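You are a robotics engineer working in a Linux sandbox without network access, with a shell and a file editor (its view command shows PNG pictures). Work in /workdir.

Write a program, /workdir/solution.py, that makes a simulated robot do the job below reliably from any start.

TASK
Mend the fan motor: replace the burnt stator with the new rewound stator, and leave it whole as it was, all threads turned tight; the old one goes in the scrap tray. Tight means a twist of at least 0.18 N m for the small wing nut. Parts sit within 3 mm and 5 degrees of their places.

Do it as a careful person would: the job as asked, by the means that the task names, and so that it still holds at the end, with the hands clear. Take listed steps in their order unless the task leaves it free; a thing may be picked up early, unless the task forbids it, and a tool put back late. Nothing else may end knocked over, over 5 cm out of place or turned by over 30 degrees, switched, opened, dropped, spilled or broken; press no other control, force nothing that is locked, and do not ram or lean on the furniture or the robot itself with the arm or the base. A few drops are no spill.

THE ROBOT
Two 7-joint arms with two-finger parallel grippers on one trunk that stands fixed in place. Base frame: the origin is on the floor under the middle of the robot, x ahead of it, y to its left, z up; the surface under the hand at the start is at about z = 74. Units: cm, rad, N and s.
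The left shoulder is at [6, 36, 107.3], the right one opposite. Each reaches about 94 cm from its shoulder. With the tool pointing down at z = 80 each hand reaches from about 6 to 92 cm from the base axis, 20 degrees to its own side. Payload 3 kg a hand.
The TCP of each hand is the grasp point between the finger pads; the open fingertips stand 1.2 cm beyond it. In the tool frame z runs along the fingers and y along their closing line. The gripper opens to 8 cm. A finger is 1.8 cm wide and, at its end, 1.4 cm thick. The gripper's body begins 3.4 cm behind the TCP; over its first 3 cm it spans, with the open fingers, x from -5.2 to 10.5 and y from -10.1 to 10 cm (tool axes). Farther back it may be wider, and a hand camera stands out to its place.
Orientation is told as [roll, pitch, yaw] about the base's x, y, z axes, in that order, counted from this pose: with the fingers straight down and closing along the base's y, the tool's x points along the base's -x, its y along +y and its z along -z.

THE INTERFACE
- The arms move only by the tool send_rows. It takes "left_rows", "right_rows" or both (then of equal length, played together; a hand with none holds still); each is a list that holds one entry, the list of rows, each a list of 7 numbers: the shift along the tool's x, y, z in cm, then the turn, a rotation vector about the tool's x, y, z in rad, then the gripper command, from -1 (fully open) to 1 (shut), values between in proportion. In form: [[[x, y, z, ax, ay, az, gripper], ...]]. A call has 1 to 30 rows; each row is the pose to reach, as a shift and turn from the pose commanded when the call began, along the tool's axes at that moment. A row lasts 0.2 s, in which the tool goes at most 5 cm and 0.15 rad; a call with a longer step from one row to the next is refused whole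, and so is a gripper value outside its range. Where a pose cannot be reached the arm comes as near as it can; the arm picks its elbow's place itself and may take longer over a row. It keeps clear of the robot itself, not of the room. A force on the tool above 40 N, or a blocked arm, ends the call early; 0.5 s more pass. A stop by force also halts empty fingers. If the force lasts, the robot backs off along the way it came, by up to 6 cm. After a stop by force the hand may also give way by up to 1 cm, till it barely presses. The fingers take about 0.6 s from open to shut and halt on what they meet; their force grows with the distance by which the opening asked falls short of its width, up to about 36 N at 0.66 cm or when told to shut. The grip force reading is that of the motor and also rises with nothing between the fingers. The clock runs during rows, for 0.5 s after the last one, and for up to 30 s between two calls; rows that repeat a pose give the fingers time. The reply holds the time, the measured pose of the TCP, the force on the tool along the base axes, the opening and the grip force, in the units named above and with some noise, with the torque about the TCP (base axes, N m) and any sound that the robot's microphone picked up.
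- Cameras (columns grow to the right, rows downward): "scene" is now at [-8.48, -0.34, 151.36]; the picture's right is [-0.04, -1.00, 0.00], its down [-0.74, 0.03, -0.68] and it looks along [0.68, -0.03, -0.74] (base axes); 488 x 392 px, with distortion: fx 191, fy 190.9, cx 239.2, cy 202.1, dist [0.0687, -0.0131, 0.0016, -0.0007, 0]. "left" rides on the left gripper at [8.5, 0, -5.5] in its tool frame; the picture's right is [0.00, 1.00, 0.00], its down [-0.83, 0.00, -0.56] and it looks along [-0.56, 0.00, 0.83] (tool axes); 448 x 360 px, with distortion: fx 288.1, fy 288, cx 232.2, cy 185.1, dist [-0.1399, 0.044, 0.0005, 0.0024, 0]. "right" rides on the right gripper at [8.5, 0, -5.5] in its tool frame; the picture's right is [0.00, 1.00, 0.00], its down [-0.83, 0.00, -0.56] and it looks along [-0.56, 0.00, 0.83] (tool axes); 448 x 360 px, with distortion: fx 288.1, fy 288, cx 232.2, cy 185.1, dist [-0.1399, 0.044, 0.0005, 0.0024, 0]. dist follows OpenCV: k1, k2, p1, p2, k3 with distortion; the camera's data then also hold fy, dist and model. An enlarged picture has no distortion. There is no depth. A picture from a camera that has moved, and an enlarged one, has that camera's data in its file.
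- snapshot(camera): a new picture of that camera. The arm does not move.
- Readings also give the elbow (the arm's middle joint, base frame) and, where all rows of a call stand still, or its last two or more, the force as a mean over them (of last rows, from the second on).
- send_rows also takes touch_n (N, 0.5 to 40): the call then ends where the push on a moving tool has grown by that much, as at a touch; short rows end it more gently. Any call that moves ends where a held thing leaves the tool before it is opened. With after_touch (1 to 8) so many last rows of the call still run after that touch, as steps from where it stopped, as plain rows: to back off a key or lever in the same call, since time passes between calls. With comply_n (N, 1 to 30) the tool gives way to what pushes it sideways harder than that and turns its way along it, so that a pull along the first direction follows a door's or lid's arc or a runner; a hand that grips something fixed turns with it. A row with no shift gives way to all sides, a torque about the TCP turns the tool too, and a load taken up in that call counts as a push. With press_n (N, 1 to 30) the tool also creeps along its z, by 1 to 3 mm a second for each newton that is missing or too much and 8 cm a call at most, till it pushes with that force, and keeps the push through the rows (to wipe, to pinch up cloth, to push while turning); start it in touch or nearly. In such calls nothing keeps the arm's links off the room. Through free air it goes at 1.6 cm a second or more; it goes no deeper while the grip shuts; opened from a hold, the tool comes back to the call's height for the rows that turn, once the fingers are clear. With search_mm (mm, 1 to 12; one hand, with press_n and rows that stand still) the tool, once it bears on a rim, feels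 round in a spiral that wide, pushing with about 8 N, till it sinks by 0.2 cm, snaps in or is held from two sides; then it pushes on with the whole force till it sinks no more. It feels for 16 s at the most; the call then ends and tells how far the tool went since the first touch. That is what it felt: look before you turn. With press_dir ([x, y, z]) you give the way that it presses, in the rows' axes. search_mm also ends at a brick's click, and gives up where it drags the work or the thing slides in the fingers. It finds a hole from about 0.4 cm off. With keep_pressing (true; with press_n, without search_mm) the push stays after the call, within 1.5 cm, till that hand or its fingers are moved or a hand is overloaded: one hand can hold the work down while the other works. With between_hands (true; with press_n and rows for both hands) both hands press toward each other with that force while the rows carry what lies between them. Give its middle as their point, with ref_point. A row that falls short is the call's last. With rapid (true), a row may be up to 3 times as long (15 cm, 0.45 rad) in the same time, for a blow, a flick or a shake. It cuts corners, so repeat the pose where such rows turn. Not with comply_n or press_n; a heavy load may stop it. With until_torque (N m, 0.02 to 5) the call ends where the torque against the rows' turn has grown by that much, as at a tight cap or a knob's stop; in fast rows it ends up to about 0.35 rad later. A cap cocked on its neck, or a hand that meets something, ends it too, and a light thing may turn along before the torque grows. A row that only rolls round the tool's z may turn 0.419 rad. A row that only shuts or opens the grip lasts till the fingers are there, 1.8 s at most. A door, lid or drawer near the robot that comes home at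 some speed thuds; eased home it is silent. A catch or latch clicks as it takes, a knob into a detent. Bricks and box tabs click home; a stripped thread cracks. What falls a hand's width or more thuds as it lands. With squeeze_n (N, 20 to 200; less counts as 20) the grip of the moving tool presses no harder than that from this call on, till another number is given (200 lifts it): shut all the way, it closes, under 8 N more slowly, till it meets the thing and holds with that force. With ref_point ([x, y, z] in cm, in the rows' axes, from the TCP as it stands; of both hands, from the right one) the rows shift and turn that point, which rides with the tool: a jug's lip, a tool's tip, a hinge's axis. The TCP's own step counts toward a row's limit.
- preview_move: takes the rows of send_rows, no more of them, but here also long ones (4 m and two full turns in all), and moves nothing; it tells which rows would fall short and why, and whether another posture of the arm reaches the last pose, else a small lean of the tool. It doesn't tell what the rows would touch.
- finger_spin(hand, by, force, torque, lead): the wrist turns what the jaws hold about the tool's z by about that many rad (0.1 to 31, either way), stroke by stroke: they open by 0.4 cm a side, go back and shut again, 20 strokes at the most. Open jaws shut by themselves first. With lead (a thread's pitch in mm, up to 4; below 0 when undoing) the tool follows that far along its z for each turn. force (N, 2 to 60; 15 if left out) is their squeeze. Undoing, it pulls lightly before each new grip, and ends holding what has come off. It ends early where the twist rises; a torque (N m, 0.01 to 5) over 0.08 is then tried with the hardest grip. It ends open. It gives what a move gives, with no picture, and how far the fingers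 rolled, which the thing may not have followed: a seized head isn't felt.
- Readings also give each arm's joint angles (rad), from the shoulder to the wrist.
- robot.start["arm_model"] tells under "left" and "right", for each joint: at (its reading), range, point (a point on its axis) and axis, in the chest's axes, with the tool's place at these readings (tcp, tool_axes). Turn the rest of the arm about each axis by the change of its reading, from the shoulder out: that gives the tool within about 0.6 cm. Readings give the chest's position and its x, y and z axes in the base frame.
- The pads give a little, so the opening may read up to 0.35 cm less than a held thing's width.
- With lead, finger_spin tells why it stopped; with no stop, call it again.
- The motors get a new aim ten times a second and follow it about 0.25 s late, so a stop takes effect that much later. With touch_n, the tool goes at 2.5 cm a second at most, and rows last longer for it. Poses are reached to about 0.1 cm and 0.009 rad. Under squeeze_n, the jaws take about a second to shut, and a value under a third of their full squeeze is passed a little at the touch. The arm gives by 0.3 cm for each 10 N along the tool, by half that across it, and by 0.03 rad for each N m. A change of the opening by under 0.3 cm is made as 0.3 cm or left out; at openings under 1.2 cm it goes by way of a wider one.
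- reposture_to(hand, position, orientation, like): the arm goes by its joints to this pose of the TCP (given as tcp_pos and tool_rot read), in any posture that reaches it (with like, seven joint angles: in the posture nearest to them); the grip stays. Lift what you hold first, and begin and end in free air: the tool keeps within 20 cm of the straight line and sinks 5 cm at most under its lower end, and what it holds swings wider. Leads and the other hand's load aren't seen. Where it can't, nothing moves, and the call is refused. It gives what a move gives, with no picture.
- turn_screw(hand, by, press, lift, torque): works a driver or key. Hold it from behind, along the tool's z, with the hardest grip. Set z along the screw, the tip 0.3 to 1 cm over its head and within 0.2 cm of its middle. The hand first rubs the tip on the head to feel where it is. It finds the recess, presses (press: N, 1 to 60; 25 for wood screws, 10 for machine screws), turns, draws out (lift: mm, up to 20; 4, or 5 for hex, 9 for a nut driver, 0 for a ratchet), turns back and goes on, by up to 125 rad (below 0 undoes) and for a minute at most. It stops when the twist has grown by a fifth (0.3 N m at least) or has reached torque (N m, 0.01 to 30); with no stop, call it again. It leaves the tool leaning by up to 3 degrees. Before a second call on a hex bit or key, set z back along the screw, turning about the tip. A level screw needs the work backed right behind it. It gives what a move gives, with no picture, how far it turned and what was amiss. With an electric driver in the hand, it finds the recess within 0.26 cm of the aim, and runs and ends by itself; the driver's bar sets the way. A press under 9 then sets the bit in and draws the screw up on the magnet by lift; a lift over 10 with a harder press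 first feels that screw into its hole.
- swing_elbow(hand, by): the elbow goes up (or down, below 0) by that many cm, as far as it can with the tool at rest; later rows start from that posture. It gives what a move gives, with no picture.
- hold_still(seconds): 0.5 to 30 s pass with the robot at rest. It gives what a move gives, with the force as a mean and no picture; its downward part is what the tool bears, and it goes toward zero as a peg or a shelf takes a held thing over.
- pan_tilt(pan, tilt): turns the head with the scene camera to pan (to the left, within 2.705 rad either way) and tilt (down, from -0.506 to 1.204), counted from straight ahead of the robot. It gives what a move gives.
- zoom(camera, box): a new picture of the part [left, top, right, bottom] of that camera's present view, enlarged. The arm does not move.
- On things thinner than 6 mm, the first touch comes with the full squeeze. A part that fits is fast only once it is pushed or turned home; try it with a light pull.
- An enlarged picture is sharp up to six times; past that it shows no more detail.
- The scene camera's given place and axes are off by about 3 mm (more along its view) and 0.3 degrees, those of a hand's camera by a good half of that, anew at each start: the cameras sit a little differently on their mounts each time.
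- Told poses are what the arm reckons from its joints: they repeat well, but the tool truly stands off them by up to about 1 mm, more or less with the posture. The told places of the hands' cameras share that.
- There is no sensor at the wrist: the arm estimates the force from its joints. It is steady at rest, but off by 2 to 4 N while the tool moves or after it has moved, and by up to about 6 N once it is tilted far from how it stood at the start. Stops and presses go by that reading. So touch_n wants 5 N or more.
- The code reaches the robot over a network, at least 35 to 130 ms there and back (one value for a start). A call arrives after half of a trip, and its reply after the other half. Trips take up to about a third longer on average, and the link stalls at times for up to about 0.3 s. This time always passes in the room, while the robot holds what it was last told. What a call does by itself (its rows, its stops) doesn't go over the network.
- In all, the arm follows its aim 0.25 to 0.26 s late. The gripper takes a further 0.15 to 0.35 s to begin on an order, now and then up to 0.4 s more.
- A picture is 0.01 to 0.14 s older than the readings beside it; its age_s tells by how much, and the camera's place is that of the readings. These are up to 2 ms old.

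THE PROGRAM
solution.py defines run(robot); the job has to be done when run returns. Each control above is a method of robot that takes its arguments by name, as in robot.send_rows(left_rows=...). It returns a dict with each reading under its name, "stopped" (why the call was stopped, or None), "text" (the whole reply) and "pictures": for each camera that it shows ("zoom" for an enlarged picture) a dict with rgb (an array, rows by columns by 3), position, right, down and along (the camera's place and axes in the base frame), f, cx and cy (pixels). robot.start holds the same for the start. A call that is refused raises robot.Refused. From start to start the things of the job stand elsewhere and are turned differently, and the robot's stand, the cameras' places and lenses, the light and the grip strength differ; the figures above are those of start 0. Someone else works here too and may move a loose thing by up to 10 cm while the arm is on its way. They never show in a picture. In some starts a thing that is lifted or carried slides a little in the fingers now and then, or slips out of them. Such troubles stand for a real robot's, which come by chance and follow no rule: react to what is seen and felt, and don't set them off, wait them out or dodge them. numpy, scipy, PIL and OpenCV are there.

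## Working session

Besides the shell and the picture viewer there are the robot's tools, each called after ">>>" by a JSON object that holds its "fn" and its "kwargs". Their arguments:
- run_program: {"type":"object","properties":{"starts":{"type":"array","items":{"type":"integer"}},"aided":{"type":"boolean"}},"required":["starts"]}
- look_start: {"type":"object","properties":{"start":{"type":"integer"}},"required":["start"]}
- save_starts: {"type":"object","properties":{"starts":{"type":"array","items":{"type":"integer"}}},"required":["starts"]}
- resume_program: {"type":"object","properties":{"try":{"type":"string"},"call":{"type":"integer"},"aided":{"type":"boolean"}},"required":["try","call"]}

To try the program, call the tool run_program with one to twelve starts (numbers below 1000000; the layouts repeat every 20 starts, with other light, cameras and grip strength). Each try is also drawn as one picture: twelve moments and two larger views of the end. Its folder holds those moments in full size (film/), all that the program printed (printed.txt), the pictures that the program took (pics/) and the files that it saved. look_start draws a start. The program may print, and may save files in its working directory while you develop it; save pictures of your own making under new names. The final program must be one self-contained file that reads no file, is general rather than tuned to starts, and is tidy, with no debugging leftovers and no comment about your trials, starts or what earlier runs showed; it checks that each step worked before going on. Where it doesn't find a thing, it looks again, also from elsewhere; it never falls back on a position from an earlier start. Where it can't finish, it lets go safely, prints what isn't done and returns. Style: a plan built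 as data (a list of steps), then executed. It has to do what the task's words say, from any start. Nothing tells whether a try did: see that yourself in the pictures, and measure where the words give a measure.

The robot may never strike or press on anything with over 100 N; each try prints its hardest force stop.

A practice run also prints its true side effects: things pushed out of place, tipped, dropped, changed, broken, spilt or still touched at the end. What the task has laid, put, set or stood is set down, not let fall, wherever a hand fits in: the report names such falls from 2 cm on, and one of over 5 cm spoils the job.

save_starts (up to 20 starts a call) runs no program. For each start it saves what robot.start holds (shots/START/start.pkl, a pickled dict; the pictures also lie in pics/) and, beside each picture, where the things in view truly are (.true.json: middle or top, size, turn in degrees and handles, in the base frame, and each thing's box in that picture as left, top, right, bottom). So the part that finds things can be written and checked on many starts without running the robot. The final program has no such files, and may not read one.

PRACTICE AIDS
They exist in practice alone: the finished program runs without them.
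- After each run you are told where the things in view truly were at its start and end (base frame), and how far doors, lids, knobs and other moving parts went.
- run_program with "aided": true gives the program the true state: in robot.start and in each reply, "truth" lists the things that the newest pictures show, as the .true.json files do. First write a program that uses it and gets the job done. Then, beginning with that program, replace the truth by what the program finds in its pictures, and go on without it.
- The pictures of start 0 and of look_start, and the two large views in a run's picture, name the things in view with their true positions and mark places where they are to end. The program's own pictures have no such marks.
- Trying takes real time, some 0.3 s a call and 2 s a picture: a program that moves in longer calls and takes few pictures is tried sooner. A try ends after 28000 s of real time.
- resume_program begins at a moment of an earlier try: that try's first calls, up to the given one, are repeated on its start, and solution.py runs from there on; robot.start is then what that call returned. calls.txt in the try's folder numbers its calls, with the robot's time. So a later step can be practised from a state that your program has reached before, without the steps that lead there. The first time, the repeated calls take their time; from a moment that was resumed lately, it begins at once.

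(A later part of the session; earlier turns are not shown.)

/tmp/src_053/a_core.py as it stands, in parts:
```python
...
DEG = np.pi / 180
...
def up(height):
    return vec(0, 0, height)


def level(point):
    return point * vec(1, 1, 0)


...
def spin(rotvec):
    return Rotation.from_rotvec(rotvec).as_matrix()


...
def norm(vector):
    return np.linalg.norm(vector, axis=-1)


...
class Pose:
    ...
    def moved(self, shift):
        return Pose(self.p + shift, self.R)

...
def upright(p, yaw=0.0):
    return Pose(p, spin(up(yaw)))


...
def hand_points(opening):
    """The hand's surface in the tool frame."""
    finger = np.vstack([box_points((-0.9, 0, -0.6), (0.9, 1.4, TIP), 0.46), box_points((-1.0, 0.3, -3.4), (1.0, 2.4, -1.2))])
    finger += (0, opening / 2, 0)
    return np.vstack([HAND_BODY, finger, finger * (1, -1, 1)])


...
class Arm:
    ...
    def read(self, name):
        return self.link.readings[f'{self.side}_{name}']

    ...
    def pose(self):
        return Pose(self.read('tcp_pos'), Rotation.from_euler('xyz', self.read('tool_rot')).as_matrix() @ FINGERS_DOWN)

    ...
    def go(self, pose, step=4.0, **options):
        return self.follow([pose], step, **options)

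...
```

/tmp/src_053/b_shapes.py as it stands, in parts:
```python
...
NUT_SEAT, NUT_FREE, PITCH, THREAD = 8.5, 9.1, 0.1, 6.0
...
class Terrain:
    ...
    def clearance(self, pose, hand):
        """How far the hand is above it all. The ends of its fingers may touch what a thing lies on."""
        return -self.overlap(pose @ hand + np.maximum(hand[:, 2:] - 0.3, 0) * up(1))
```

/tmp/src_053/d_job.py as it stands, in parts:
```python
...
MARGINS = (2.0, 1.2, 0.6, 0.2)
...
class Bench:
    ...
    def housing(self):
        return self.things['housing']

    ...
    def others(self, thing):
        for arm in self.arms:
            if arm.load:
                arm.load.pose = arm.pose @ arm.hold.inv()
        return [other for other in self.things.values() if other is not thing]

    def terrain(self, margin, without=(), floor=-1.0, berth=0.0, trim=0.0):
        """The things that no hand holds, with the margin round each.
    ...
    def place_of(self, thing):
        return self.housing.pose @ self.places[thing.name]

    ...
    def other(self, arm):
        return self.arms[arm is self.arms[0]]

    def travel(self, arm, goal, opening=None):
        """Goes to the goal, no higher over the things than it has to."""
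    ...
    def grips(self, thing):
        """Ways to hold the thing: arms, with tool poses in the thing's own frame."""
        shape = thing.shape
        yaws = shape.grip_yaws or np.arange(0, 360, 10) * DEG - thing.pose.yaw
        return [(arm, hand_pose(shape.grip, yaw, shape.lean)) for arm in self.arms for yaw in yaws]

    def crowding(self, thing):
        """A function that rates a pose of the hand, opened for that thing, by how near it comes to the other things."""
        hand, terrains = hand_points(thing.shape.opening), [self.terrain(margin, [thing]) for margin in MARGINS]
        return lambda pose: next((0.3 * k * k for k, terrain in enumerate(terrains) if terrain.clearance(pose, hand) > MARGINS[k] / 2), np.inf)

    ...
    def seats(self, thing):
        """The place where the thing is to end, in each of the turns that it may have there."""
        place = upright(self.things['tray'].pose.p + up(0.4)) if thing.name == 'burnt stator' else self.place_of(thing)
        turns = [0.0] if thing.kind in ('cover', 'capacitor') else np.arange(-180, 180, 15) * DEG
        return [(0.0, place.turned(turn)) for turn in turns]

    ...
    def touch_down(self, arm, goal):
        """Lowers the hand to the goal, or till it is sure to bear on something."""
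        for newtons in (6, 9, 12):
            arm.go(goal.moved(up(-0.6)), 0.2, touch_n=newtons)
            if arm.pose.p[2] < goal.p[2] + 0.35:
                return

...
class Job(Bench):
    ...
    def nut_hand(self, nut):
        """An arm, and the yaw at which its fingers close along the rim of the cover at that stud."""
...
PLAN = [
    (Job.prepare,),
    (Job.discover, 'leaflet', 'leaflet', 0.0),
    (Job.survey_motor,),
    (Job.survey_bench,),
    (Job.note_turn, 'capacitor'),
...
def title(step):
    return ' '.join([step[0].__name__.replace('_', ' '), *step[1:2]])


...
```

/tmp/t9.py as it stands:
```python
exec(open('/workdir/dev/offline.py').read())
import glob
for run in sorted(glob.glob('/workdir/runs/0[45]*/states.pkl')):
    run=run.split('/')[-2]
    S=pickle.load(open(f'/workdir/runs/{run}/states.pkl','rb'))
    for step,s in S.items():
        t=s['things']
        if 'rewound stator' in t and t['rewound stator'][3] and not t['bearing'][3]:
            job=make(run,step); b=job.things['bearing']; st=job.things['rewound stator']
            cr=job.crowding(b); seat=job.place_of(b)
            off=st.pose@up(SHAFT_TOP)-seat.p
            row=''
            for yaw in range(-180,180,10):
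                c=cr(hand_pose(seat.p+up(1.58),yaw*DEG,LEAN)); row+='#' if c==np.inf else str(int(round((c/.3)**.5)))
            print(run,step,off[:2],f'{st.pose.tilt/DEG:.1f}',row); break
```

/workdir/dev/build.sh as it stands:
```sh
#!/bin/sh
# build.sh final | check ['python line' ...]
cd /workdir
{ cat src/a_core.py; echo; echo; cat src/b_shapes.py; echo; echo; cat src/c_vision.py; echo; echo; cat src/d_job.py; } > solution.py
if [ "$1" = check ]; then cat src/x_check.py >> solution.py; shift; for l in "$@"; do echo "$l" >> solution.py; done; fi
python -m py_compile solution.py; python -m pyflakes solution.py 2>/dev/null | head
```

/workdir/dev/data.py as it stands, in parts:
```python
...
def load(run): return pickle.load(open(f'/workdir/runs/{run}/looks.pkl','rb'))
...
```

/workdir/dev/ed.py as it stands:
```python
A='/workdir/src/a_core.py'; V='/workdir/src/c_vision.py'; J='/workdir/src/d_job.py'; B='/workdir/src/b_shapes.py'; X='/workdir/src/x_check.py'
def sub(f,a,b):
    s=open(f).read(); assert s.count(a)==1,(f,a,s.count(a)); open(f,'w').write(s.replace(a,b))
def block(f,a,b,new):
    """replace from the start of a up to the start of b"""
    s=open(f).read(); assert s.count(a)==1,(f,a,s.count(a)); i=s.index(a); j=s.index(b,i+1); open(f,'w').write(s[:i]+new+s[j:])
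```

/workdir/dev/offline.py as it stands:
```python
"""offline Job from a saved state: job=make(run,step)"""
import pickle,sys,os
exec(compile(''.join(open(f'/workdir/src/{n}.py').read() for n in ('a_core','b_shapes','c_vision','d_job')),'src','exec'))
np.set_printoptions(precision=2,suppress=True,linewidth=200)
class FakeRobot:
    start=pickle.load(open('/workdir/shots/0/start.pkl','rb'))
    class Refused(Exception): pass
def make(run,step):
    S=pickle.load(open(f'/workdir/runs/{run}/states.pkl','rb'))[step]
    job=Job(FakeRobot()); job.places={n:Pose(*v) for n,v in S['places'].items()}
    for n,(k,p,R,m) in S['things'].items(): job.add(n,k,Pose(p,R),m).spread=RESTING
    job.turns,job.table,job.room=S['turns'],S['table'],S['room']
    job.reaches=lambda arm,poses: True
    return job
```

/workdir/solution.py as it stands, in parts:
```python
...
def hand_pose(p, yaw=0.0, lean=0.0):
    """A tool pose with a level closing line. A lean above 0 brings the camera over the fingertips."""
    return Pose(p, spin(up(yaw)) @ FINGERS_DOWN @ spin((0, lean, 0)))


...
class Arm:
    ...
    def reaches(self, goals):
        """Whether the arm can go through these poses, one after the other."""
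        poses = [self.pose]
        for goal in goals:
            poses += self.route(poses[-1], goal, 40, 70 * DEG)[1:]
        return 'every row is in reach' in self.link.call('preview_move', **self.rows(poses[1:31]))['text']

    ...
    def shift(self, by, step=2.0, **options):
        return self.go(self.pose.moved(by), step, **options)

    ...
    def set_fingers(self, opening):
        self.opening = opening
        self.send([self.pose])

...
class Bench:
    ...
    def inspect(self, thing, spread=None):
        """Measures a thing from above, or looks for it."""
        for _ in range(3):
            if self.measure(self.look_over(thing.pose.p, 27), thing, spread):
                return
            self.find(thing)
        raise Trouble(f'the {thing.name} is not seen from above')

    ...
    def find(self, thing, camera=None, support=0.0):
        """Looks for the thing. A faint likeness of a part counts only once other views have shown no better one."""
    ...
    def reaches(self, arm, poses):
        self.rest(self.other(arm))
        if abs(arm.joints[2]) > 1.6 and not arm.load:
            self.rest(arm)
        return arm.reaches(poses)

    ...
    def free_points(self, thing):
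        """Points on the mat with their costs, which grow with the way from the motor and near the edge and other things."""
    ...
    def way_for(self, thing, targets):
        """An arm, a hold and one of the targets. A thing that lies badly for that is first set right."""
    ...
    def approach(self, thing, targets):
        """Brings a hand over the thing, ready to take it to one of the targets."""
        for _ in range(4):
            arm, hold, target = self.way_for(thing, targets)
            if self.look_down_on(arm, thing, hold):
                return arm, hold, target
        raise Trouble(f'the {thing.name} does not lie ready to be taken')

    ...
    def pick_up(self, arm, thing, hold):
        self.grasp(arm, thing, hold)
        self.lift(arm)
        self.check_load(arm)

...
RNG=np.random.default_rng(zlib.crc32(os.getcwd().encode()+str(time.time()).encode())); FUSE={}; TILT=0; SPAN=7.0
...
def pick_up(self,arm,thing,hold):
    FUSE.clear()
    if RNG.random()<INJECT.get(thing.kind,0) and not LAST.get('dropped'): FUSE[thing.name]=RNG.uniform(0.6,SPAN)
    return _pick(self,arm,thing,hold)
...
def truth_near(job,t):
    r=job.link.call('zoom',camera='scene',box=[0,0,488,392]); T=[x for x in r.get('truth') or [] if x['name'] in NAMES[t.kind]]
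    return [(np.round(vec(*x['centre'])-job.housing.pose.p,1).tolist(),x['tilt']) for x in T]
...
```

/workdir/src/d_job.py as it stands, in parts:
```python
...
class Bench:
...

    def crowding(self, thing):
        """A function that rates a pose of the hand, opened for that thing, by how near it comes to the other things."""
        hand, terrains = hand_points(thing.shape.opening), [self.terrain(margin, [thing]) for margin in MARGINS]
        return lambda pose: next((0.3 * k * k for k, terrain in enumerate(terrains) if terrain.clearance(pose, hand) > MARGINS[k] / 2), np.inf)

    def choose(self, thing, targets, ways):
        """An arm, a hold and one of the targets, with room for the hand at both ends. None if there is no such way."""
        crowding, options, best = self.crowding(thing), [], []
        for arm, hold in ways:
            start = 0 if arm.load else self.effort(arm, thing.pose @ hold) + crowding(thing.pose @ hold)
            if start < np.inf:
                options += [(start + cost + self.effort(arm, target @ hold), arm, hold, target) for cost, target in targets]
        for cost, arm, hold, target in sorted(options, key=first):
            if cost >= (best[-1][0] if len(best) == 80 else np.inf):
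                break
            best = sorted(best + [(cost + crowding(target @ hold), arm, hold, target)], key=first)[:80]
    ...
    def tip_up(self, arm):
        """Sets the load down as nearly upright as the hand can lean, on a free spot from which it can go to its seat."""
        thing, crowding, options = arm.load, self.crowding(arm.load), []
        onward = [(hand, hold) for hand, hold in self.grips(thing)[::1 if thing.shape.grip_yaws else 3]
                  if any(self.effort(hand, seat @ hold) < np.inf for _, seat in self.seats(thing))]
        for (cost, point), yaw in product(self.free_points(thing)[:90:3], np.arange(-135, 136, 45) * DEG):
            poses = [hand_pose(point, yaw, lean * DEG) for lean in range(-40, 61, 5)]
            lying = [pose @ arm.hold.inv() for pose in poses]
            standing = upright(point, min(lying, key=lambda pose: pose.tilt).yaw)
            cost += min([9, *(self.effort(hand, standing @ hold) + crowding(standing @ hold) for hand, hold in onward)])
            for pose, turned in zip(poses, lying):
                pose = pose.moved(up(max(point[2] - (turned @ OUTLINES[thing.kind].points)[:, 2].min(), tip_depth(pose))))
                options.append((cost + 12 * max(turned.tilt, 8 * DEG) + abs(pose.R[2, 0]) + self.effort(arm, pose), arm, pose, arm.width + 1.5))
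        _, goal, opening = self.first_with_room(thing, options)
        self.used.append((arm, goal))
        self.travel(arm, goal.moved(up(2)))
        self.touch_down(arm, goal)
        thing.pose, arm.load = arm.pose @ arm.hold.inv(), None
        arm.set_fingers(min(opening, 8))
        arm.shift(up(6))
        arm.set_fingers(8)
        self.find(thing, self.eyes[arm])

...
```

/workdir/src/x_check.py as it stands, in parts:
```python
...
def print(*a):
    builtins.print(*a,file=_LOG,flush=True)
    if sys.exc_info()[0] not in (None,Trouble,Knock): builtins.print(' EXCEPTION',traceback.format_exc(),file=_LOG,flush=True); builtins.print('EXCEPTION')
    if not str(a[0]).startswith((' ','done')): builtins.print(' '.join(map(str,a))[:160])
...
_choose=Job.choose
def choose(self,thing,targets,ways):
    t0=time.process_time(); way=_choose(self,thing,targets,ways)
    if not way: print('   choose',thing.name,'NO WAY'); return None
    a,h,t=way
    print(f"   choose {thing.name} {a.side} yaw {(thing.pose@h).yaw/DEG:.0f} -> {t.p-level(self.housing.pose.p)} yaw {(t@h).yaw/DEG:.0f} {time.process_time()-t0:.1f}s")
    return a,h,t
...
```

View /tmp/lk.png

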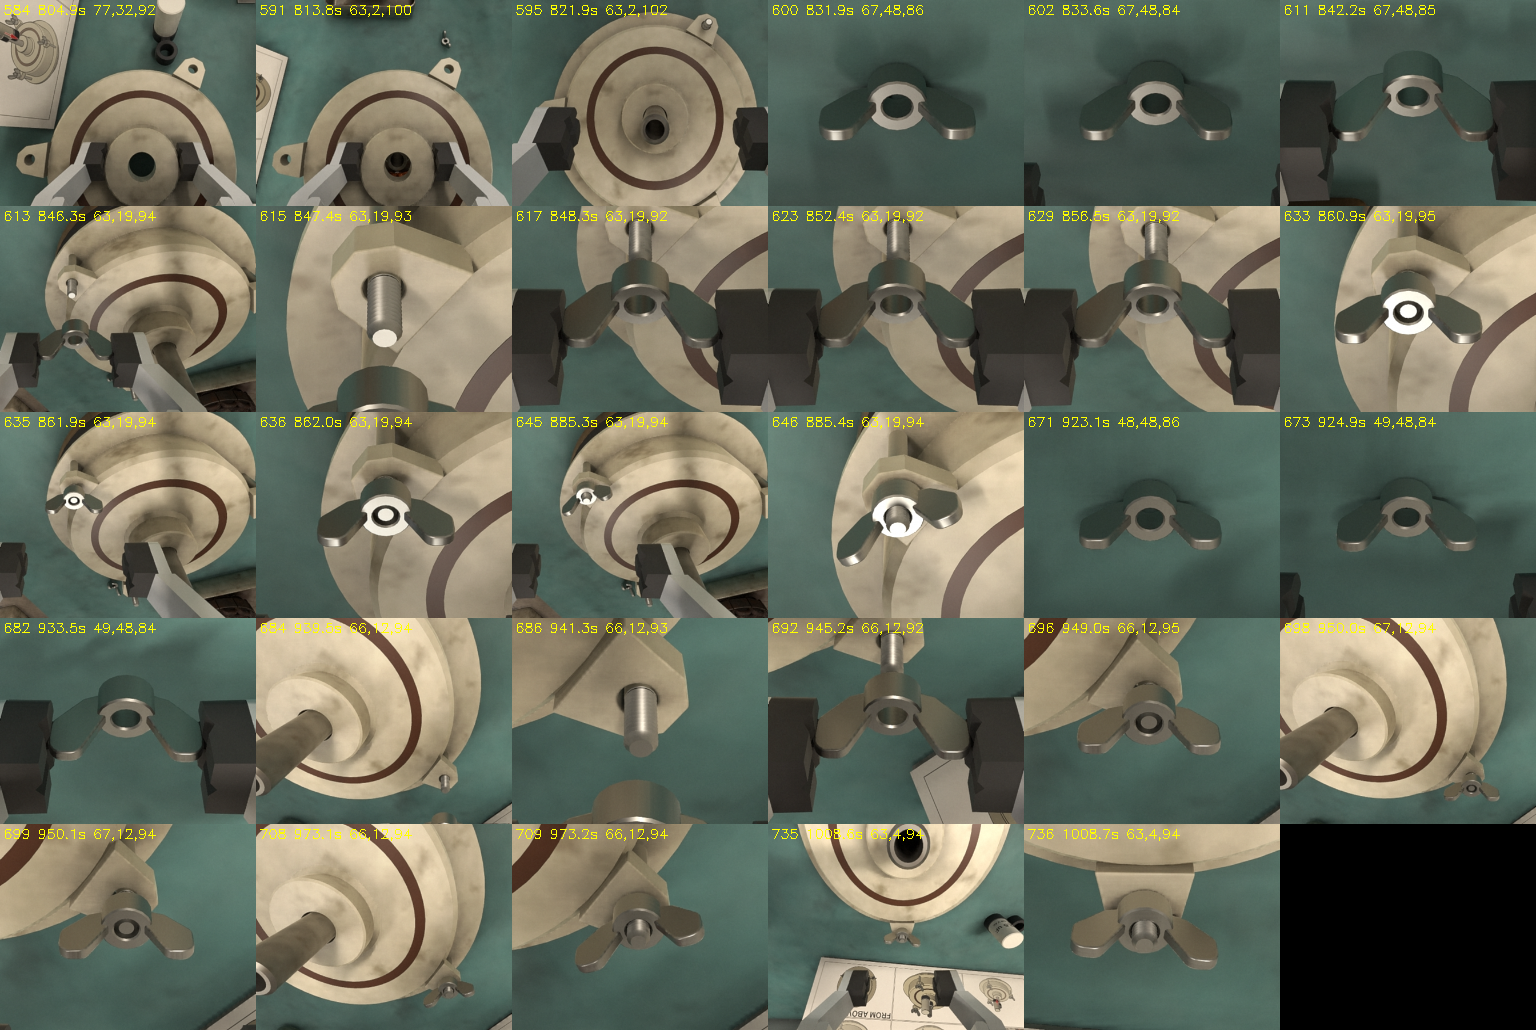

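```bash
cd /workdir; cat > /tmp/e3.py <<'EOF'
exec(open('/workdir/dev/ed.py').read())
block(J,"    def crowding(self, thing):","    def choose(",'''    def crowding(self, thing):
        """A function that rates a pose of the hand, opened for that thing, by how near it comes to the other things.

        Over the motor's axis the shaft does not count: there the hand leans so as to pass close by it.
        """
        hand, shafts = hand_points(thing.shape.opening), [other for other in self.others(thing) if other.kind == 'stator' and other.mounted]
        aside, on_axis = ([self.terrain(margin, [thing, *more]) for margin in MARGINS] for more in ([], shafts))

        def rate(pose):
            terrains = on_axis if norm(level(pose.p - self.housing.pose.p)) < 0.8 and pose.R[2, 0] > 0.6 else aside
            return next((0.3 * k * k for k, terrain in enumerate(terrains) if terrain.clearance(pose, hand) > MARGINS[k] / 2), np.inf)

        return rate

''')
sub(J,"""        onward = [(hand, hold) for hand, hold in self.grips(thing)[::1 if thing.shape.grip_yaws else 3]
                  if any(self.effort(hand, seat @ hold) < np.inf for _, seat in self.seats(thing))]
""","""
        def rating(hand, pose):
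            effort = self.effort(hand, pose)
            return effort + crowding(pose) if effort < 9 else np.inf

        onward = [(hand, hold) for hand, hold in self.grips(thing)[::1 if thing.shape.grip_yaws else 3]
                  if any(rating(hand, seat @ hold) < np.inf for _, seat in self.seats(thing))]
""")
sub(J,"""            cost += min([9, *(self.effort(hand, standing @ hold) + crowding(standing @ hold) for hand, hold in onward)])
""","""            by_hand = [min([9, *(rating(hand, standing @ hold) for hand, hold in onward if hand is either)]) for either in self.arms]
            cost += min(by_hand) + max(by_hand) / 4
""")
sub(J,"""        self.travel(arm, goal.moved(up(2)))
        self.touch_down(arm, goal)
""","""        self.travel(arm, goal.moved(up(2)))
        if thing.kind == 'nut':    # pressed down aslant, it would swing over between its wing tips
            arm.go(goal.moved(up(0.2)), 0.2, touch_n=12)
        else:
            self.touch_down(arm, goal)
""")
EOF
python /tmp/e3.py; python /tmp/t9.py; cat > /tmp/t10.py <<'EOF'
exec(open('/workdir/dev/offline.py').read())
import glob,collections,time
rng=np.random.default_rng(0)
runs=[r.split('/')[-2] for r in sorted(glob.glob('/workdir/runs/0[45]*/states.pkl'))]
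out=collections.defaultdict(list)
for run in [r for r in runs if r[:3] in ('040','054')]:
    S=pickle.load(open(f'/workdir/runs/{run}/states.pkl','rb'))
    for step in S:
        if step>=len(PLAN) or len(S) not in (27,36): continue
        fn,*a=PLAN[step]
        if fn not in (Job.take_off,Job.scrap,Job.fit,Job.push_on,Job.screw_on): continue
        for rep in range(2):
            job=make(run,step); t=job.things[a[0]]
            for o in job.things.values():
                if o.mounted and o is not job.housing: o.pose=Pose(o.pose.p+rng.normal(0,0.12,3),spin(rng.normal(0,0.7*DEG,3))@o.pose.R)
            cr=job.crowding(t); row=[]
            if fn is Job.screw_on:
                arm,middle=job.nut_hand(t); T=[upright(job.place_of(t).p+up(NUT_FREE-NUT_SEAT),middle+k*DEG) for k in (-145,35)]
            else: T=[t.pose] if t.mounted else [s for _,s in job.seats(t)][::3]
            for arm in job.arms:
                c=[cr(s@h) for hand,h in job.grips(t) if hand is arm for s in T if job.effort(arm,s@h)<np.inf]
                row.append('-' if not c else '#' if min(c)==np.inf else str(int(round((min(c)/.3)**.5))))
            out[title(PLAN[step])].append(''.join(row))
for k,v in out.items(): print(k,dict(collections.Counter(v)))
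EOF
python /tmp/t10.py
```

```text
040_start72 17 [ 0.01 -0.01] 0.2 #3112###3112#3112###3112#3112###3112
040_start74 17 [ 0.01 -0.  ] 0.2 #3112###3112#3112###3112#3112###3112
040_start75 17 [ 0.01 -0.01] 0.1 #2112###2112#2112###3112#3112###2112
040_start76 17 [-0.02  0.05] 0.2 #2112###3112#2112###3112#2112###2112
040_start77 17 [0.   0.02] 0.2 #3112###3112#3212###3112#3212###3112
040_start78 17 [-0.01 -0.03] 0.1 #3112###3112#3112###3112#3112###3112
040_start79 17 [-0.03  0.01] 0.2 #2112###2112#2112###2112#2112###2112
040_start84 17 [ 0.03 -0.03] 0.1 #2112###3112#2112###3112#2112###2112
040_start85 17 [0.   0.04] 0.3 #3112###3112#3212###3112#3112###3112
040_start86 17 [-0.03  0.04] 0.1 #2112###3112#2112###3112#3112###2112
040_start87 17 [-0.1   0.08] 0.5 #2112###3112#3112###3112#2112###3112
054_start102 17 [-0.01  0.03] 0.4 #2112###2112#2112###2112#2112###2112
054_start106 17 [-0.05  0.03] 0.4 #3112###2112#2112###3112#2112###2112
054_start107 17 [0.01 0.06] 0.1 #2112###2112#2113###2112#2112###2112
take off capacitor {'0-': 25, '1-': 3}
take off cover {'11': 28}
take off thrust ring {'11': 22, '22': 4, '00': 2}
scrap burnt stator {'00': 28}
fit rewound stator {'00': 28}
push on bearing {'11': 28}
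fit thrust ring {'22': 8, '11': 20}
fit cover {'11': 28}
screw on second nut {'11': 25, '00': 3}
screw on first nut {'11': 22, '00': 6}
screw on third nut {'11': 23, '00': 5}
fit capacitor {'0-': 21, '1-': 1}
```

```bash
cd /workdir; cat > dev/nut_test.py <<'EOF'
def tumble(job,name):
    t=job.things[name]
    if not LAST['dropped']:
        arm,hold,_=job.approach(t,job.spots); job.pick_up(arm,t,hold); P=job.free_points(t); T=job.terrain(1.5)
        for _ in range(500):
            p=P[RNG.integers(60)][1]; q=hand_pose(p+up(RNG.uniform(2.5,6)),RNG.uniform(-150,150)*DEG,RNG.uniform(52,75)*DEG)
            if T.clearance(q,hand_points(8))>0 and job.effort(arm,q)<np.inf and job.reaches(arm,[q.moved(up(8)),q]): break
        else: raise SystemError('no tumble')
        job.travel(arm,q); arm.load=None; LAST['dropped']=True; arm.set_fingers(5); arm.shift(up(6)); arm.set_fingers(8)
        t.pose=upright(p); print(' INJECTED tumble',[x for x in truth_near(job,t) if x[0][2]<4])
        job.find(t)
    job.way_for(t,job.spots); job.inspect(t); print(' RIGHTED',[x for x in truth_near(job,t) if x[0][2]<4])
STEPS=PLAN[:7]+[PLAN[11]]+[(tumble,'second nut')]*6
EOF
dev/build.sh check 'LIMIT=2200'; cat dev/nut_test.py >> solution.py; python -m py_compile solution.py; python - <<'EOF'
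exec(open('/workdir/dev/offline.py').read()); print(title(PLAN[6]),title(PLAN[11]))
EOF
```

```text
slacken second nut unscrew second nut
```

>>> {"fn": "run_program", "kwargs": {"starts": [106,63,68,75], "aided": true}}

```text
start 106: the program ran to its end; ended at 758 s after 552 calls; force stops 1, the hardest at 40 N; side effects: none; picture: runs/055_start106/film.png
truly, at the start (base frame, cm): rewound stator middle [45.7, 20.1, 79.8], turned 13.0 degrees; top cover middle [54.4, 0.0, 81.7], turned -90.0 degrees; clip-on capacitor middle [52.6, -1.5, 86.8], turned -120.0 degrees; small wing nut middle [61.5, 0.0, 83.4], turned -90.0 degrees; small wing nut middle [49.5, 6.9, 83.4], turned -90.0 degrees; small wing nut middle [49.5, -6.9, 83.4], turned -90.0 degrees; burnt stator middle [53.5, 0.0, 82.8], turned -90.0 degrees; scrap top [58.5, -32.0, 74.4], turned -90.0 degrees; stator rest block middle [58.5, 30.0, 75.3], turned -90.0 degrees; scrap tray middle [58.5, -32.0, 75.5], turned -90.0 degrees; motor housing middle [53.5, 0.0, 80.0], turned -90.0 degrees; motor leaflet middle [79.9, 1.8, 87.3], turned -86.0 degrees
truly, at the end (base frame, cm): rewound stator middle [45.7, 20.1, 79.8], turned 13.0 degrees; top cover middle [54.4, 0.0, 81.7], turned -90.0 degrees; clip-on capacitor middle [43.6, 32.5, 76.6], turned -90.0 degrees; small wing nut middle [61.5, 0.0, 83.4], turned -90.0 degrees; small wing nut middle [40.8, -13.3, 74.9], turned 2.0 degrees; small wing nut middle [49.5, -6.9, 83.4], turned -90.0 degrees; burnt stator middle [53.5, 0.0, 82.8], turned -90.0 degrees; scrap top [58.5, -32.0, 74.4], turned -90.0 degrees; motor housing middle [53.5, 0.0, 80.0], turned -90.0 degrees; scrap tray middle [58.5, -32.0, 75.5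], turned -90.0 degrees; stator rest block middle [58.5, 30.0, 75.3], turned -90.0 degrees
tumble second nut: the left arm stopped: stopped in row 1 (left hand): the arm was blocked (hand on something outside); the commanded pose is
tumble second nut: the left arm stopped: stopped in row 4 (left hand): the force on the tool passed its limit at 40 N (the readings are from

start 63: the program ran to its end; ended at 930 s after 709 calls; force stops 1, the hardest at 43 N; side effects: none; picture: runs/055_start63/film.png
truly, at the start (base frame, cm): rewound stator middle [61.0, 21.8, 81.7], turned -83.0 degrees; top cover middle [59.4, -5.0, 81.7], turned -90.0 degrees; clip-on capacitor middle [57.6, -6.5, 86.8], turned -120.0 degrees; small wing nut middle [66.5, -5.0, 83.4], turned -90.0 degrees; small wing nut middle [54.5, 1.9, 83.4], turned -90.0 degrees; small wing nut middle [54.5, -11.9, 83.4], turned -90.0 degrees; burnt stator middle [58.5, -5.0, 82.8], turned -90.0 degrees; scrap top [63.5, -37.0, 74.4], turned -90.0 degrees; stator rest block middle [61.0, 21.8, 75.3], turned -83.0 degrees; motor housing middle [58.5, -5.0, 80.0], turned -90.0 degrees; scrap tray middle [63.5, -37.0, 75.5], turned -90.0 degrees
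truly, at the end (base frame, cm): rewound stator middle [61.0, 21.8, 81.7], turned -83.0 degrees; top cover middle [59.4, -5.0, 81.7], turned -90.0 degrees; clip-on capacitor middle [46.4, 10.1, 76.6], turned -90.0 degrees; small wing nut middle [66.5, -5.0, 83.4], turned -90.0 degrees; small wing nut middle [52.0, -24.6, 74.9], turned 172.0 degrees; small wing nut middle [54.5, -11.9, 83.4], turned -90.0 degrees; burnt stator middle [58.5, -5.0, 82.8], turned -90.0 degrees; scrap top [63.5, -37.0, 74.4], turned -90.0 degrees; scrap tray middle [63.5, -37.0, 75.5], turned -90.0 degrees; motor housing middle [58.5, -5.0, 80.0], turned -90.0 degrees; stator rest block middle [61.0, 21.8, 75.3], turned -83.0 degrees
tumble second nut: the left arm stopped: stopped in row 13 (left hand): the arm was blocked (forearm on something outside); the commanded pos
tumble second nut: the left arm stopped: stopped in row 1 (left hand): the force on the tool passed its limit at 43 N (the readings are from

start 68: the program ran to its end; ended at 1203 s after 822 calls; force stops 4, the hardest at 40 N; side effects: none; picture: runs/055_start68/film.png
truly, at the start (base frame, cm): rewound stator middle [47.3, 26.4, 79.8], turned 179.0 degrees; top cover middle [44.4, 10.0, 81.7], turned -90.0 degrees; clip-on capacitor middle [42.6, 8.5, 86.8], turned -120.0 degrees; small wing nut middle [51.5, 10.0, 83.4], turned -90.0 degrees; small wing nut middle [39.5, 16.9, 83.4], turned -90.0 degrees; burnt stator middle [43.5, 10.0, 82.8], turned -90.0 degrees; scrap top [48.5, -22.0, 74.4], turned -90.0 degrees; stator rest block middle [48.5, 40.0, 75.3], turned -90.0 degrees; motor housing middle [43.5, 10.0, 80.0], turned -90.0 degrees; motor leaflet middle [68.4, 17.3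, 87.3], turned -100.0 degrees; scrap tray middle [48.5, -22.0, 75.5], turned -90.0 degrees
truly, at the end (base frame, cm): rewound stator middle [47.3, 26.4, 79.8], turned 179.0 degrees; top cover middle [44.5, 10.0, 81.7], turned -90.0 degrees; clip-on capacitor middle [36.7, 30.5, 76.6], turned -29.0 degrees; small wing nut middle [51.5, 10.0, 83.4], turned -90.0 degrees; small wing nut middle [63.0, -18.9, 74.9], turned -135.0 degrees; small wing nut middle [39.5, 3.1, 83.4], turned -90.0 degrees; burnt stator middle [43.5, 10.0, 82.8], turned -90.0 degrees; scrap top [48.5, -21.9, 74.4], turned -90.0 degrees; stator rest block middle [48.5, 40.0, 75.3], turned -90.0 degrees; scrap tray middle [48.5, -21.9, 75.5], turned -90.0 degrees; motor housing middle [43.5, 10.0, 80.0], turned -90.0 degrees; motor leaflet middle [68.4, 17.3, 87.3], turned -100.0 degrees
tumble second nut: the right arm stopped: stopped in row 1 (right hand): the force on the tool passed its limit at 40 N (the readings are from
tumble second nut: the left arm fell short by 44.0 cm and 84 degrees
tumble second nut: the left arm stopped: stopped in row 14 (left hand): the arm was blocked; the commanded pose is now the measured one
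tumble second nut: the left arm stopped: stopped in row 16 (left hand): the arm was blocked (hand on something outside); the commanded pose i
tumble second nut: the left arm stopped: stopped in row 12 (left hand): the force on the tool passed its limit at 40 N (the readings are from
tumble second nut: the left arm stopped: stopped in row 12 (left hand): the force on the tool passed its limit at 40 N (the readings are from
tumble second nut: the right arm stopped: stopped in row 12 (right hand): the force on the tool passed its limit at 40 N (the readings are fro
tumble second nut: the fingers missed the second nut
tumble second nut: the right arm stopped: stopped in row 20 (right hand): the arm was blocked; the commanded pose is now the measured one
tumble second nut: the right arm stopped: stopped in row 2 (right hand): the arm was blocked; the commanded pose is now the measured one

start 75: the program ran to its end; ended at 1763 s after 941 calls; force stops 0; side effects: none; picture: runs/055_start75/film.png
truly, at the start (base frame, cm): rewound stator middle [49.9, 18.6, 79.8], turned -49.0 degrees; top cover middle [59.4, 0.0, 81.7], turned -90.0 degrees; clip-on capacitor middle [57.6, -1.5, 86.8], turned -120.0 degrees; small wing nut middle [66.5, 0.0, 83.4], turned -90.0 degrees; small wing nut middle [54.5, 6.9, 83.4], turned -90.0 degrees; small wing nut middle [54.5, -6.9, 83.4], turned -90.0 degrees; burnt stator middle [58.5, 0.0, 82.8], turned -90.0 degrees; scrap top [63.5, -32.0, 74.4], turned -90.0 degrees; stator rest block middle [63.5, 30.0, 75.3], turned -90.0 degrees; scrap tray middle [63.5, -32.0, 75.5], turned -90.0 degrees; motor housing middle [58.5, 0.0, 80.0], turned -90.0 degrees
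truly, at the end (base frame, cm): rewound stator middle [49.9, 18.6, 79.8], turned -49.0 degrees; top cover middle [59.4, 0.0, 81.7], turned -90.0 degrees; clip-on capacitor middle [49.2, 32.5, 76.6], turned -90.0 degrees; small wing nut middle [66.5, 0.0, 83.4], turned -90.0 degrees; small wing nut middle [61.6, 23.7, 74.9], turned -165.0 degrees; burnt stator middle [58.5, 0.0, 82.8], turned -90.0 degrees; scrap top [63.5, -32.0, 74.4], turned -90.0 degrees; scrap tray middle [63.5, -32.0, 75.5], turned -90.0 degrees; stator rest block middle [63.6, 30.1, 75.3], turned -89.0 degrees
tumble second nut: the left hand met something
tumble second nut: the second nut was no longer under the hand
tumble second nut: the left hand met something
tumble second nut: the fingers missed the second nut
tumble second nut: the second nut was no longer under the hand
tumble second nut: no hand has room to move the second nut
tumble second nut: the second nut was no longer under the hand
tumble second nut: the second nut was no longer under the hand
tumble second nut: the second nut was no longer under the hand
Not done: tumble second nut
```

```bash
cd /workdir; for s in 106 63 68 75; do echo == $s; grep -E "INJECTED|FOUND|ODD|upright|RIGHTED|^tumble|^done" runs/055_start$s/log.txt | awk '/done: 7/{q=1} q' | sed -e 's/  */ /g' -e 's/second nut//' -e 's/rel=[^]]*\]//' -e 's/mounted.*//' -e 's/ open.*//' -e 's/stopped: stopped in row//' -e 's/; the comm.*//' | cut -c1-110 | head -70; done
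```

```text
== 106
done: 7 unscrew  t=150.0 calls=120
tumble : the left arm  1 (left hand): the arm was blocked (hand on something outside)
 INJECTED tumble [([15.0, 46.4, 0.6], 118)]
 FOUND   r=48.0 tilt 112 
 upright  left p=[68.37 47.02 75.42] yaw -84 lean -20
 upright  left p=[68.45 46.97 75.45] yaw -84 lean -20
 ODD  tilt 114 lean -20 askew 94 line [1. 0.06 0. ] w=3.29
 upright  left p=[43.6 42.6 76.14] yaw 45 lean 55
 FOUND   r=44.0 tilt 0 
 RIGHTED [([-9.6, 43.0, 0.9], 0)]
done: 8 tumble  t=278.4 calls=215
 INJECTED tumble [([15.2, 42.7, 0.6], 118)]
 FOUND   r=44.9 tilt 115 
 upright  left p=[68.31 43.33 75.44] yaw -61 lean -30
 upright  left p=[68.44 43.21 75.57] yaw -63 lean -30
 ODD  tilt 117 lean -30 askew 88 line [1. 0.03 0. ] w=3.29
 upright  left p=[43.6 42.6 76. ] yaw 90 lean 55
 FOUND   r=43.8 tilt 0 
 RIGHTED [([-10.0, 42.7, 0.9], 0)]
done: 9 tumble  t=344.8 calls=265
tumble : the left arm  4 (left hand): the force on the tool passed its limit at 40 N (the readings are from 
 INJECTED tumble [([20.7, 35.0, 0.6], 118)]
 FOUND   r=40.3 tilt 115 
 upright  left p=[73.8 35.52 75.52] yaw -56 lean -30
 upright  left p=[73.89 35.56 75.59] yaw -59 lean -30
 ODD  tilt 117 lean -30 askew 87 line [1. 0.02 0. ] w=3.29
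 upright  left p=[ 40.8 -21.8 76.03] yaw 90 lean 55
 FOUND   r=25.2 tilt 0 
 RIGHTED [([-12.7, -21.7, 0.9], 0)]
done: 10 tumble  t=471.0 calls=355
 INJECTED tumble [([4.1, -16.5, 0.6], 118)]
 FOUND   r=16.4 tilt 117 
 upright  right p=[ 57.5 -16.93 75.38] yaw 73 lean -10
 upright  right p=[ 57.5 -16.99 75.5 ] yaw 75 lean -10
 ODD  tilt 116 lean -10 askew 106 line [1. 0.01 0. ] w=3.29
 upright  right p=[ 43.6 -19. 75.8] yaw -90 lean 50
 FOUND   r=20.5 tilt 116 
 upright  right p=[ 43.59 -16.58 75.48] yaw -86 lean -20
 upright  right p=[ 43.55 -16.7 75.48] yaw -85 lean -20
 ODD  tilt 117 lean -20 askew 97 line [1. 0.03 0. ] w=3.29
 upright  right p=[ 43.6 -16.2 75.93] yaw -90 lean 55
 FOUND   r=18.9 tilt 0 
 RIGHTED [([-9.8, -16.2, 0.9], 0)]
done: 11 tumble  t=588.4 calls=439
 INJECTED tumble [([-9.5, -25.3, 0.6], 118)]
 FOUND   r=26.6 tilt 112 
 upright  right p=[ 44.21 -26.26 75.41] yaw 107 lean -30
 upright  right p=[ 44.19 -25.98 75.46] yaw 109 lean -30
 ODD  tilt 114 lean -30 askew 84 line [0.99 0.11 0.01] w=3.29
 upright  right p=[ 46.4 -16.2 75.88] yaw -90 lean 50
 FOUND   r=17.7 tilt 0 
 RIGHTED [([-7.1, -16.2, 0.9], 0)]
done: 12 tumble  t=673.5 calls=495
 INJECTED tumble [([21.0, -33.1, 0.6], 118)]
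 FOUND   r=38.5 tilt 113 
 upright  right p=[ 74.61 -33.89 75.48] yaw 98 lean -30
 upright  right p=[ 74.6 -33.79 75.58] yaw 101 lean -30
 ODD  tilt 116 lean -30 askew 86 line [1. 0.05 0. ] w=3.29
 upright  right p=[ 40.8 -13.4 75.86] yaw -90 lean 55
 FOUND   r=18.4 tilt 0 
 RIGHTED [([-12.7, -13.2, 0.9], 0)]
done: 13 tumble  t=757.8 calls=552
== 63
done: 7 unscrew  t=136.8 calls=122
 INJECTED tumble [([10.3, 47.9, 0.6], 118)]
 FOUND   r=48.3 tilt 119 
 upright  left p=[68.86 43.21 75.48] yaw -116 lean -20
 upright  left p=[68.86 43.16 75.55] yaw -115 lean -20
 ODD  tilt 118 lean -20 askew 98 line [1. 0.01 0. ] w=3.26
 upright  left p=[54.8 37. 75.68] yaw 90 lean 50
 FOUND   r=40.9 tilt 114 
 upright  left p=[54.72 34.7 75.38] yaw 85 lean -10
 upright  left p=[54.7 34.76 75.45] yaw 84 lean -10
 ODD  tilt 115 lean -10 askew 105 line [1. 0.07 0. ] w=3.26
 upright  left p=[60.4 37. 75.76] yaw 90 lean 50
 FOUND   r=41.1 tilt 119 
 upright  left p=[60.54 35. 75.29] yaw 94 lean 0
 upright  left p=[60.55 35.01 75.34] yaw 94 lean 0
 ODD  tilt 117 lean 0 askew 117 line [1. 0.01 0. ] w=3.26
 upright  left p=[71.6 34.2 75.75] yaw 90 lean 50
 FOUND   r=40.9 tilt 112 
 upright  left p=[71.58 32.7 75.5 ] yaw 93 lean -30
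 upright  left p=[71.58 32.91 75.6 ] yaw 92 lean -30
tumble : the left arm  13 (left hand): the arm was blocked (forearm on something outside)
 upright  left p=[71.58 32.91 75.45] yaw 92 lean -10
 upright  left p=[71.59 32.89 75.4 ] yaw 92 lean -10
 ODD  tilt 115 lean -10 askew 105 line [1. 0.05 0. ] w=3.26
 upright  left p=[49.2 31.4 75.64] yaw 90 lean 50
 FOUND   r=36.6 tilt 112 
 upright  left p=[49.26 29.34 75.32] yaw 93 lean -10
 upright  left p=[49.25 29.53 75.29] yaw 93 lean -10
 ODD  tilt 115 lean -10 askew 105 line [1. 0.1 0. ] w=3.26
 upright  left p=[52. 34.2 75.76] yaw 90 lean 50
 FOUND   r=38.9 tilt 110 
 upright  left p=[52. 32.2 75.43] yaw 90 lean -10
 upright  left p=[52.02 32.22 75.47] yaw 89 lean -10
 ODD  tilt 112 lean -10 askew 102 line [1. 0.02 0. ] w=3.26
 upright  left p=[46.4 28.6 75.85] yaw 90 lean 50
 FOUND   r=34.9 tilt 119 
 upright  left p=[46.12 26.48 75.49] yaw 74 lean -30
 upright  left p=[46.09 26.48 75.57] yaw 74 lean -30
 ODD  tilt 118 lean -30 askew 89 line [0.97 0.12 0.23] w=3.26
 upright  left p=[57.6 37. 75.92] yaw 90 lean 55
 FOUND   r=41.7 tilt 0 
 RIGHTED [([-1.2, 41.7, 0.9], 0)]
done: 8 tumble  t=435.4 calls=356
 INJECTED tumble [([1.9, 47.8, 0.7], 90)]
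 FOUND   r=47.0 tilt 87 
 upright  left p=[60.36 43.19 75.4 ] yaw -101 lean -20
 FOUND   r=46.9 tilt 90 
 upright  left p=[60.55 43.5 75.49] yaw -102 lean -20
 upright  left p=[60.53 43.52 75.52] yaw -101 lean -20
 ODD  tilt 90 lean -20 askew 70 line [0.96 0.3 0.01] w=0.0
tumble : the left arm  1 (left hand): the force on the tool passed its limit at 43 N (the readings are from 
 upright  left p=[60.45 43.13 75.28] yaw -101 lean 0
 FOUND   r=45.5 tilt 6 
 RIGHTED [([4.7, 45.5, 0.9], 0)]
done: 9 tumble  t=541.8 calls=431
 INJECTED tumble [([-12.2, 34.4, 0.6], 118)]
 FOUND   r=35.7 tilt 113 
 upright  left p=[46.2 30.14 75.51] yaw -83 lean -30
 upright  left p=[46.18 30.01 75.49] yaw -85 lean -30
 ODD  tilt 117 lean -30 askew 87 line [1. 0.05 0. ] w=3.26
 upright  left p=[46.4 34.2 75.88] yaw 90 lean 55
 FOUND   r=40.9 tilt 0 
 RIGHTED [([-12.1, 39.2, 0.9], 0)]
done: 10 tumble  t=622.9 calls=487
 INJECTED tumble [([-11.9, 37.2, 0.6], 118)]
 FOUND   r=38.7 tilt 114 
 upright  left p=[46.95 32.85 75.65] yaw -127 lean -30
 upright  left p=[47. 32.84 75.62] yaw -124 lean -30
 ODD  tilt 116 lean -30 askew 86 line [1. 0.03 0. ] w=3.26
 upright  left p=[ 46.4 -27.4 75.92] yaw 90 lean 55
== 68
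done: 7 unscrew  t=142.8 calls=124
 INJECTED tumble [([-11.5, 30.1, 0.7], 90)]
 FOUND   r=31.4 tilt 94 
 upright  left p=[31.81 40.37 75.38] yaw -70 lean -10
 upright  left p=[31.93 40.34 75.27] yaw -71 lean -10
 ODD  tilt 90 lean -10 askew 80 line [0.96 0.28 0. ] w=3.17
 upright  left p=[ 32.4 -16.2 75.77] yaw 90 lean 50
 FOUND   r=28.3 tilt 0 
 RIGHTED [([-11.1, -26.0, 0.9], 0)]
done: 8 tumble  t=233.8 calls=182
 INJECTED tumble [([-11.0, -23.3, 0.7], 90)]
 FOUND   r=25.2 tilt 100 
 upright  right p=[ 32.83 -13.39 75.29] yaw 128 lean -10
 FOUND   r=25.3 tilt 89 
 upright  right p=[ 32.73 -13.47 75.23] yaw 127 lean -10
 upright  right p=[ 32.72 -13.5 75.27] yaw 127 lean -10
 ODD  tilt 89 lean -10 askew 79 line [0.96 0.28 0.01] w=3.17
 upright  right p=[35.2 -7.8 75.77] yaw -90 lean 50
 FOUND   r=19.7 tilt 0 
 RIGHTED [([-8.3, -17.8, 0.9], 0)]
done: 9 tumble  t=312.9 calls=240
 INJECTED tumble [([0.3, -18.2, 0.6], 118)]
 FOUND   r=17.4 tilt 115 
 upright  right p=[44.02 -8.4 75.32] yaw 112 lean -10
 upright  right p=[43.93 -8.44 75.41] yaw 113 lean -10
 ODD  tilt 116 lean -10 askew 106 line [1. 0.06 0.01] w=3.3
 upright  right p=[35.2 -5. 75.81] yaw -90 lean 50
 FOUND   r=16.5 tilt 119 
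 upright  left p=[35.29 -3.15 75.2 ] yaw -78 lean 0
 upright  left p=[35.27 -3.23 75.18] yaw -77 lean 0
 ODD  tilt 118 lean -0 askew 117 line [0.97 0.12 0.23] w=3.25
 upright  left p=[ 35.2 -16.2 75.64] yaw 90 lean 50
 FOUND   r=27.8 tilt 119 
 upright  left p=[ 34.98 -17.99 75.51] yaw 71 lean -30
 upright  left p=[ 35.04 -17.9 75.54] yaw 71 lean -30
 ODD  tilt 118 lean -30 askew 88 line [1. 0. 0.] w=3.3
 upright  left p=[ 32.4 -16.2 75.98] yaw 90 lean 55
 FOUND   r=28.5 tilt 0 
 RIGHTED [([-11.1, -26.3, 0.9], 0)]
done: 10 tumble  t=531.0 calls=361
 INJECTED tumble [([-11.3, -17.8, 0.7], 90)]
 FOUND   r=20.3 tilt 94 
 upright  right p=[32.41 -8.39 75.44] yaw 100 lean -30
 upright  right p=[32.32 -8.45 75.51] yaw 97 lean -30
 ODD  tilt 91 lean -30 askew 61 line [0.95 0.3 0. ] w=0.0
tumble : the right arm  1 (right hand): the force on the tool passed its limit at 40 N (the readings are from
 upright  left p=[32.32 -8.45 75.51] yaw 97 lean -30
 FOUND   r=15.5 tilt 117 
tumble : the left arm fell short by 44.0 cm and 84 degrees
 upright  right p=[35.04 -2.66 75.21] yaw 35 lean 0
 upright  right p=[35.27 -2.82 75.3 ] yaw 41 lean 0
 ODD  tilt 119 lean 0 askew 119 line [1. 0.01 0. ] w=3.3
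 upright  right p=[ 32.4 -24.6 75.48] yaw 135 lean -30
 FOUND   r=36.2 tilt 124 
 upright  left p=[ 31.18 -23.66 75.41] yaw -32 lean -30
 upright  left p=[ 31.13 -23.38 75.58] yaw -40 lean -30
 ODD  tilt 120 lean -30 askew 90 line [1. 0.03 0. ] w=3.3
 upright  left p=[35.2 42.6 76.09] yaw 45 lean 50
 FOUND   r=33.7 tilt 0 
 RIGHTED [([-8.3, 32.6, 0.9], 0)]
done: 11 tumble  t=755.2 calls=486
tumble : the left arm  14 (left hand): the arm was blocked
tumble : the left arm  16 (left hand): the arm was blocked (hand on something outside)
 INJECTED tumble [([-8.3, 30.0, 0.6], 118)]
 FOUND   r=30.4 tilt 117 
 upright  left p=[35.22 40.76 75.49] yaw -87 lean -30
 upright  left p=[35.24 40.67 75.49] yaw -88 lean -30
tumble : the left arm  12 (left hand): the force on the tool passed its limit at 40 N (the readings are from
 upright  left p=[35.26 40.27 75.34] yaw -88 lean -10
 upright  left p=[35.25 40.2 75.24] yaw -89 lean -10
== 75
done: 7 unscrew  t=159.2 calls=131
 INJECTED tumble [([-1.8, 45.2, 0.9], 0)]
 FOUND   r=45.3 tilt 0 
 RIGHTED [([-1.8, 45.2, 0.9], 0)]
done: 8 tumble  t=187.9 calls=159
 INJECTED tumble [([-0.7, 40.3, 0.6], 118)]
 FOUND   r=39.6 tilt 118 
 upright  left p=[57.84 40.99 75.51] yaw -105 lean -30
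 upright  left p=[57.95 40.91 75.54] yaw -106 lean -30
 ODD  tilt 118 lean -30 askew 89 line [1. 0.02 0. ] w=3.26
 upright  left p=[57.6 39.8 75.89] yaw 90 lean 55
 FOUND   r=39.7 tilt 0 
 RIGHTED [([-1.0, 39.7, 0.9], 0)]
done: 9 tumble  t=269.9 calls=215
 INJECTED tumble [([3.1, 23.7, 0.9], 0)]
 FOUND   r=23.9 tilt 0 
 RIGHTED [([3.1, 23.7, 0.9], 0)]
done: 10 tumble  t=312.5 calls=249
 FOUND   r=23.8 tilt 0 
 FOUND   r=23.9 tilt 0 
 upright  left p=[61.65 23.28 75.29] yaw -75 lean 0
 FOUND   r=23.9 tilt 0 
 upright  left p=[61.64 23.27 75.3 ] yaw -75 lean 0
 upright  left p=[61.59 23.63 75.22] yaw -76 lean 0
tumble : the left hand met something
 FOUND   r=23.9 tilt 0 
tumble : the second nut was no longer under the hand
 upright  left p=[61.64 23.28 75.52] yaw -75 lean 20
 upright  left p=[61.55 23.64 75.23] yaw 104 lean 0
tumble : the left hand met something
 FOUND   r=23.9 tilt 0 
 FOUND   r=23.9 tilt 0 
 upright  left p=[61.64 23.28 75.54] yaw -76 lean 20
 upright  left p=[61.68 23.24 75.47] yaw -75 lean 20
 ODD  tilt 0 lean 20 askew 20 line [1. 0. 0.] w=0.0
tumble : the fingers missed the second nut
 FOUND   r=23.9 tilt 0 
tumble : the second nut was no longer under the hand
 upright  left p=[61.66 23.28 75.55] yaw -76 lean -20
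 FOUND   r=23.9 tilt 0 
 upright  left p=[61.67 23.29 75.53] yaw -76 lean -20
 FOUND   r=23.9 tilt 0 
 upright  left p=[61.63 23.28 75.54] yaw -75 lean -20
 FOUND   r=23.9 tilt 0 
 upright  left p=[61.64 23.3 75.53] yaw -76 lean -20
 FOUND   r=23.9 tilt 0 
 upright  left p=[61.64 23.31 75.54] yaw -75 lean -20
 FOUND   r=23.9 tilt 0 
 upright  left p=[61.64 23.28 75.52] yaw -75 lean -20
 FOUND   r=23.9 tilt 0 
tumble : no hand has room to move the second nut
 upright  left p=[61.66 23.29 75.53] yaw -76 lean -20
 FOUND   r=23.9 tilt 0 
 FOUND   r=23.9 tilt 0 
tumble : the second nut was no longer under the hand
 upright  left p=[61.64 23.3 75.53] yaw -75 lean -20
 FOUND   r=23.9 tilt 0 
 upright  left p=[61.64 23.31 75.54] yaw -76 lean -20
 FOUND   r=23.9 tilt 0 
 upright  left p=[61.65 23.3 75.51] yaw -76 lean -20
 FOUND   r=23.9 tilt 0 
 FOUND   r=23.9 tilt 0 
tumble : the second nut was no longer under the hand
 FOUND   r=23.9 tilt 0 
tumble : the second nut was no longer under the hand
```

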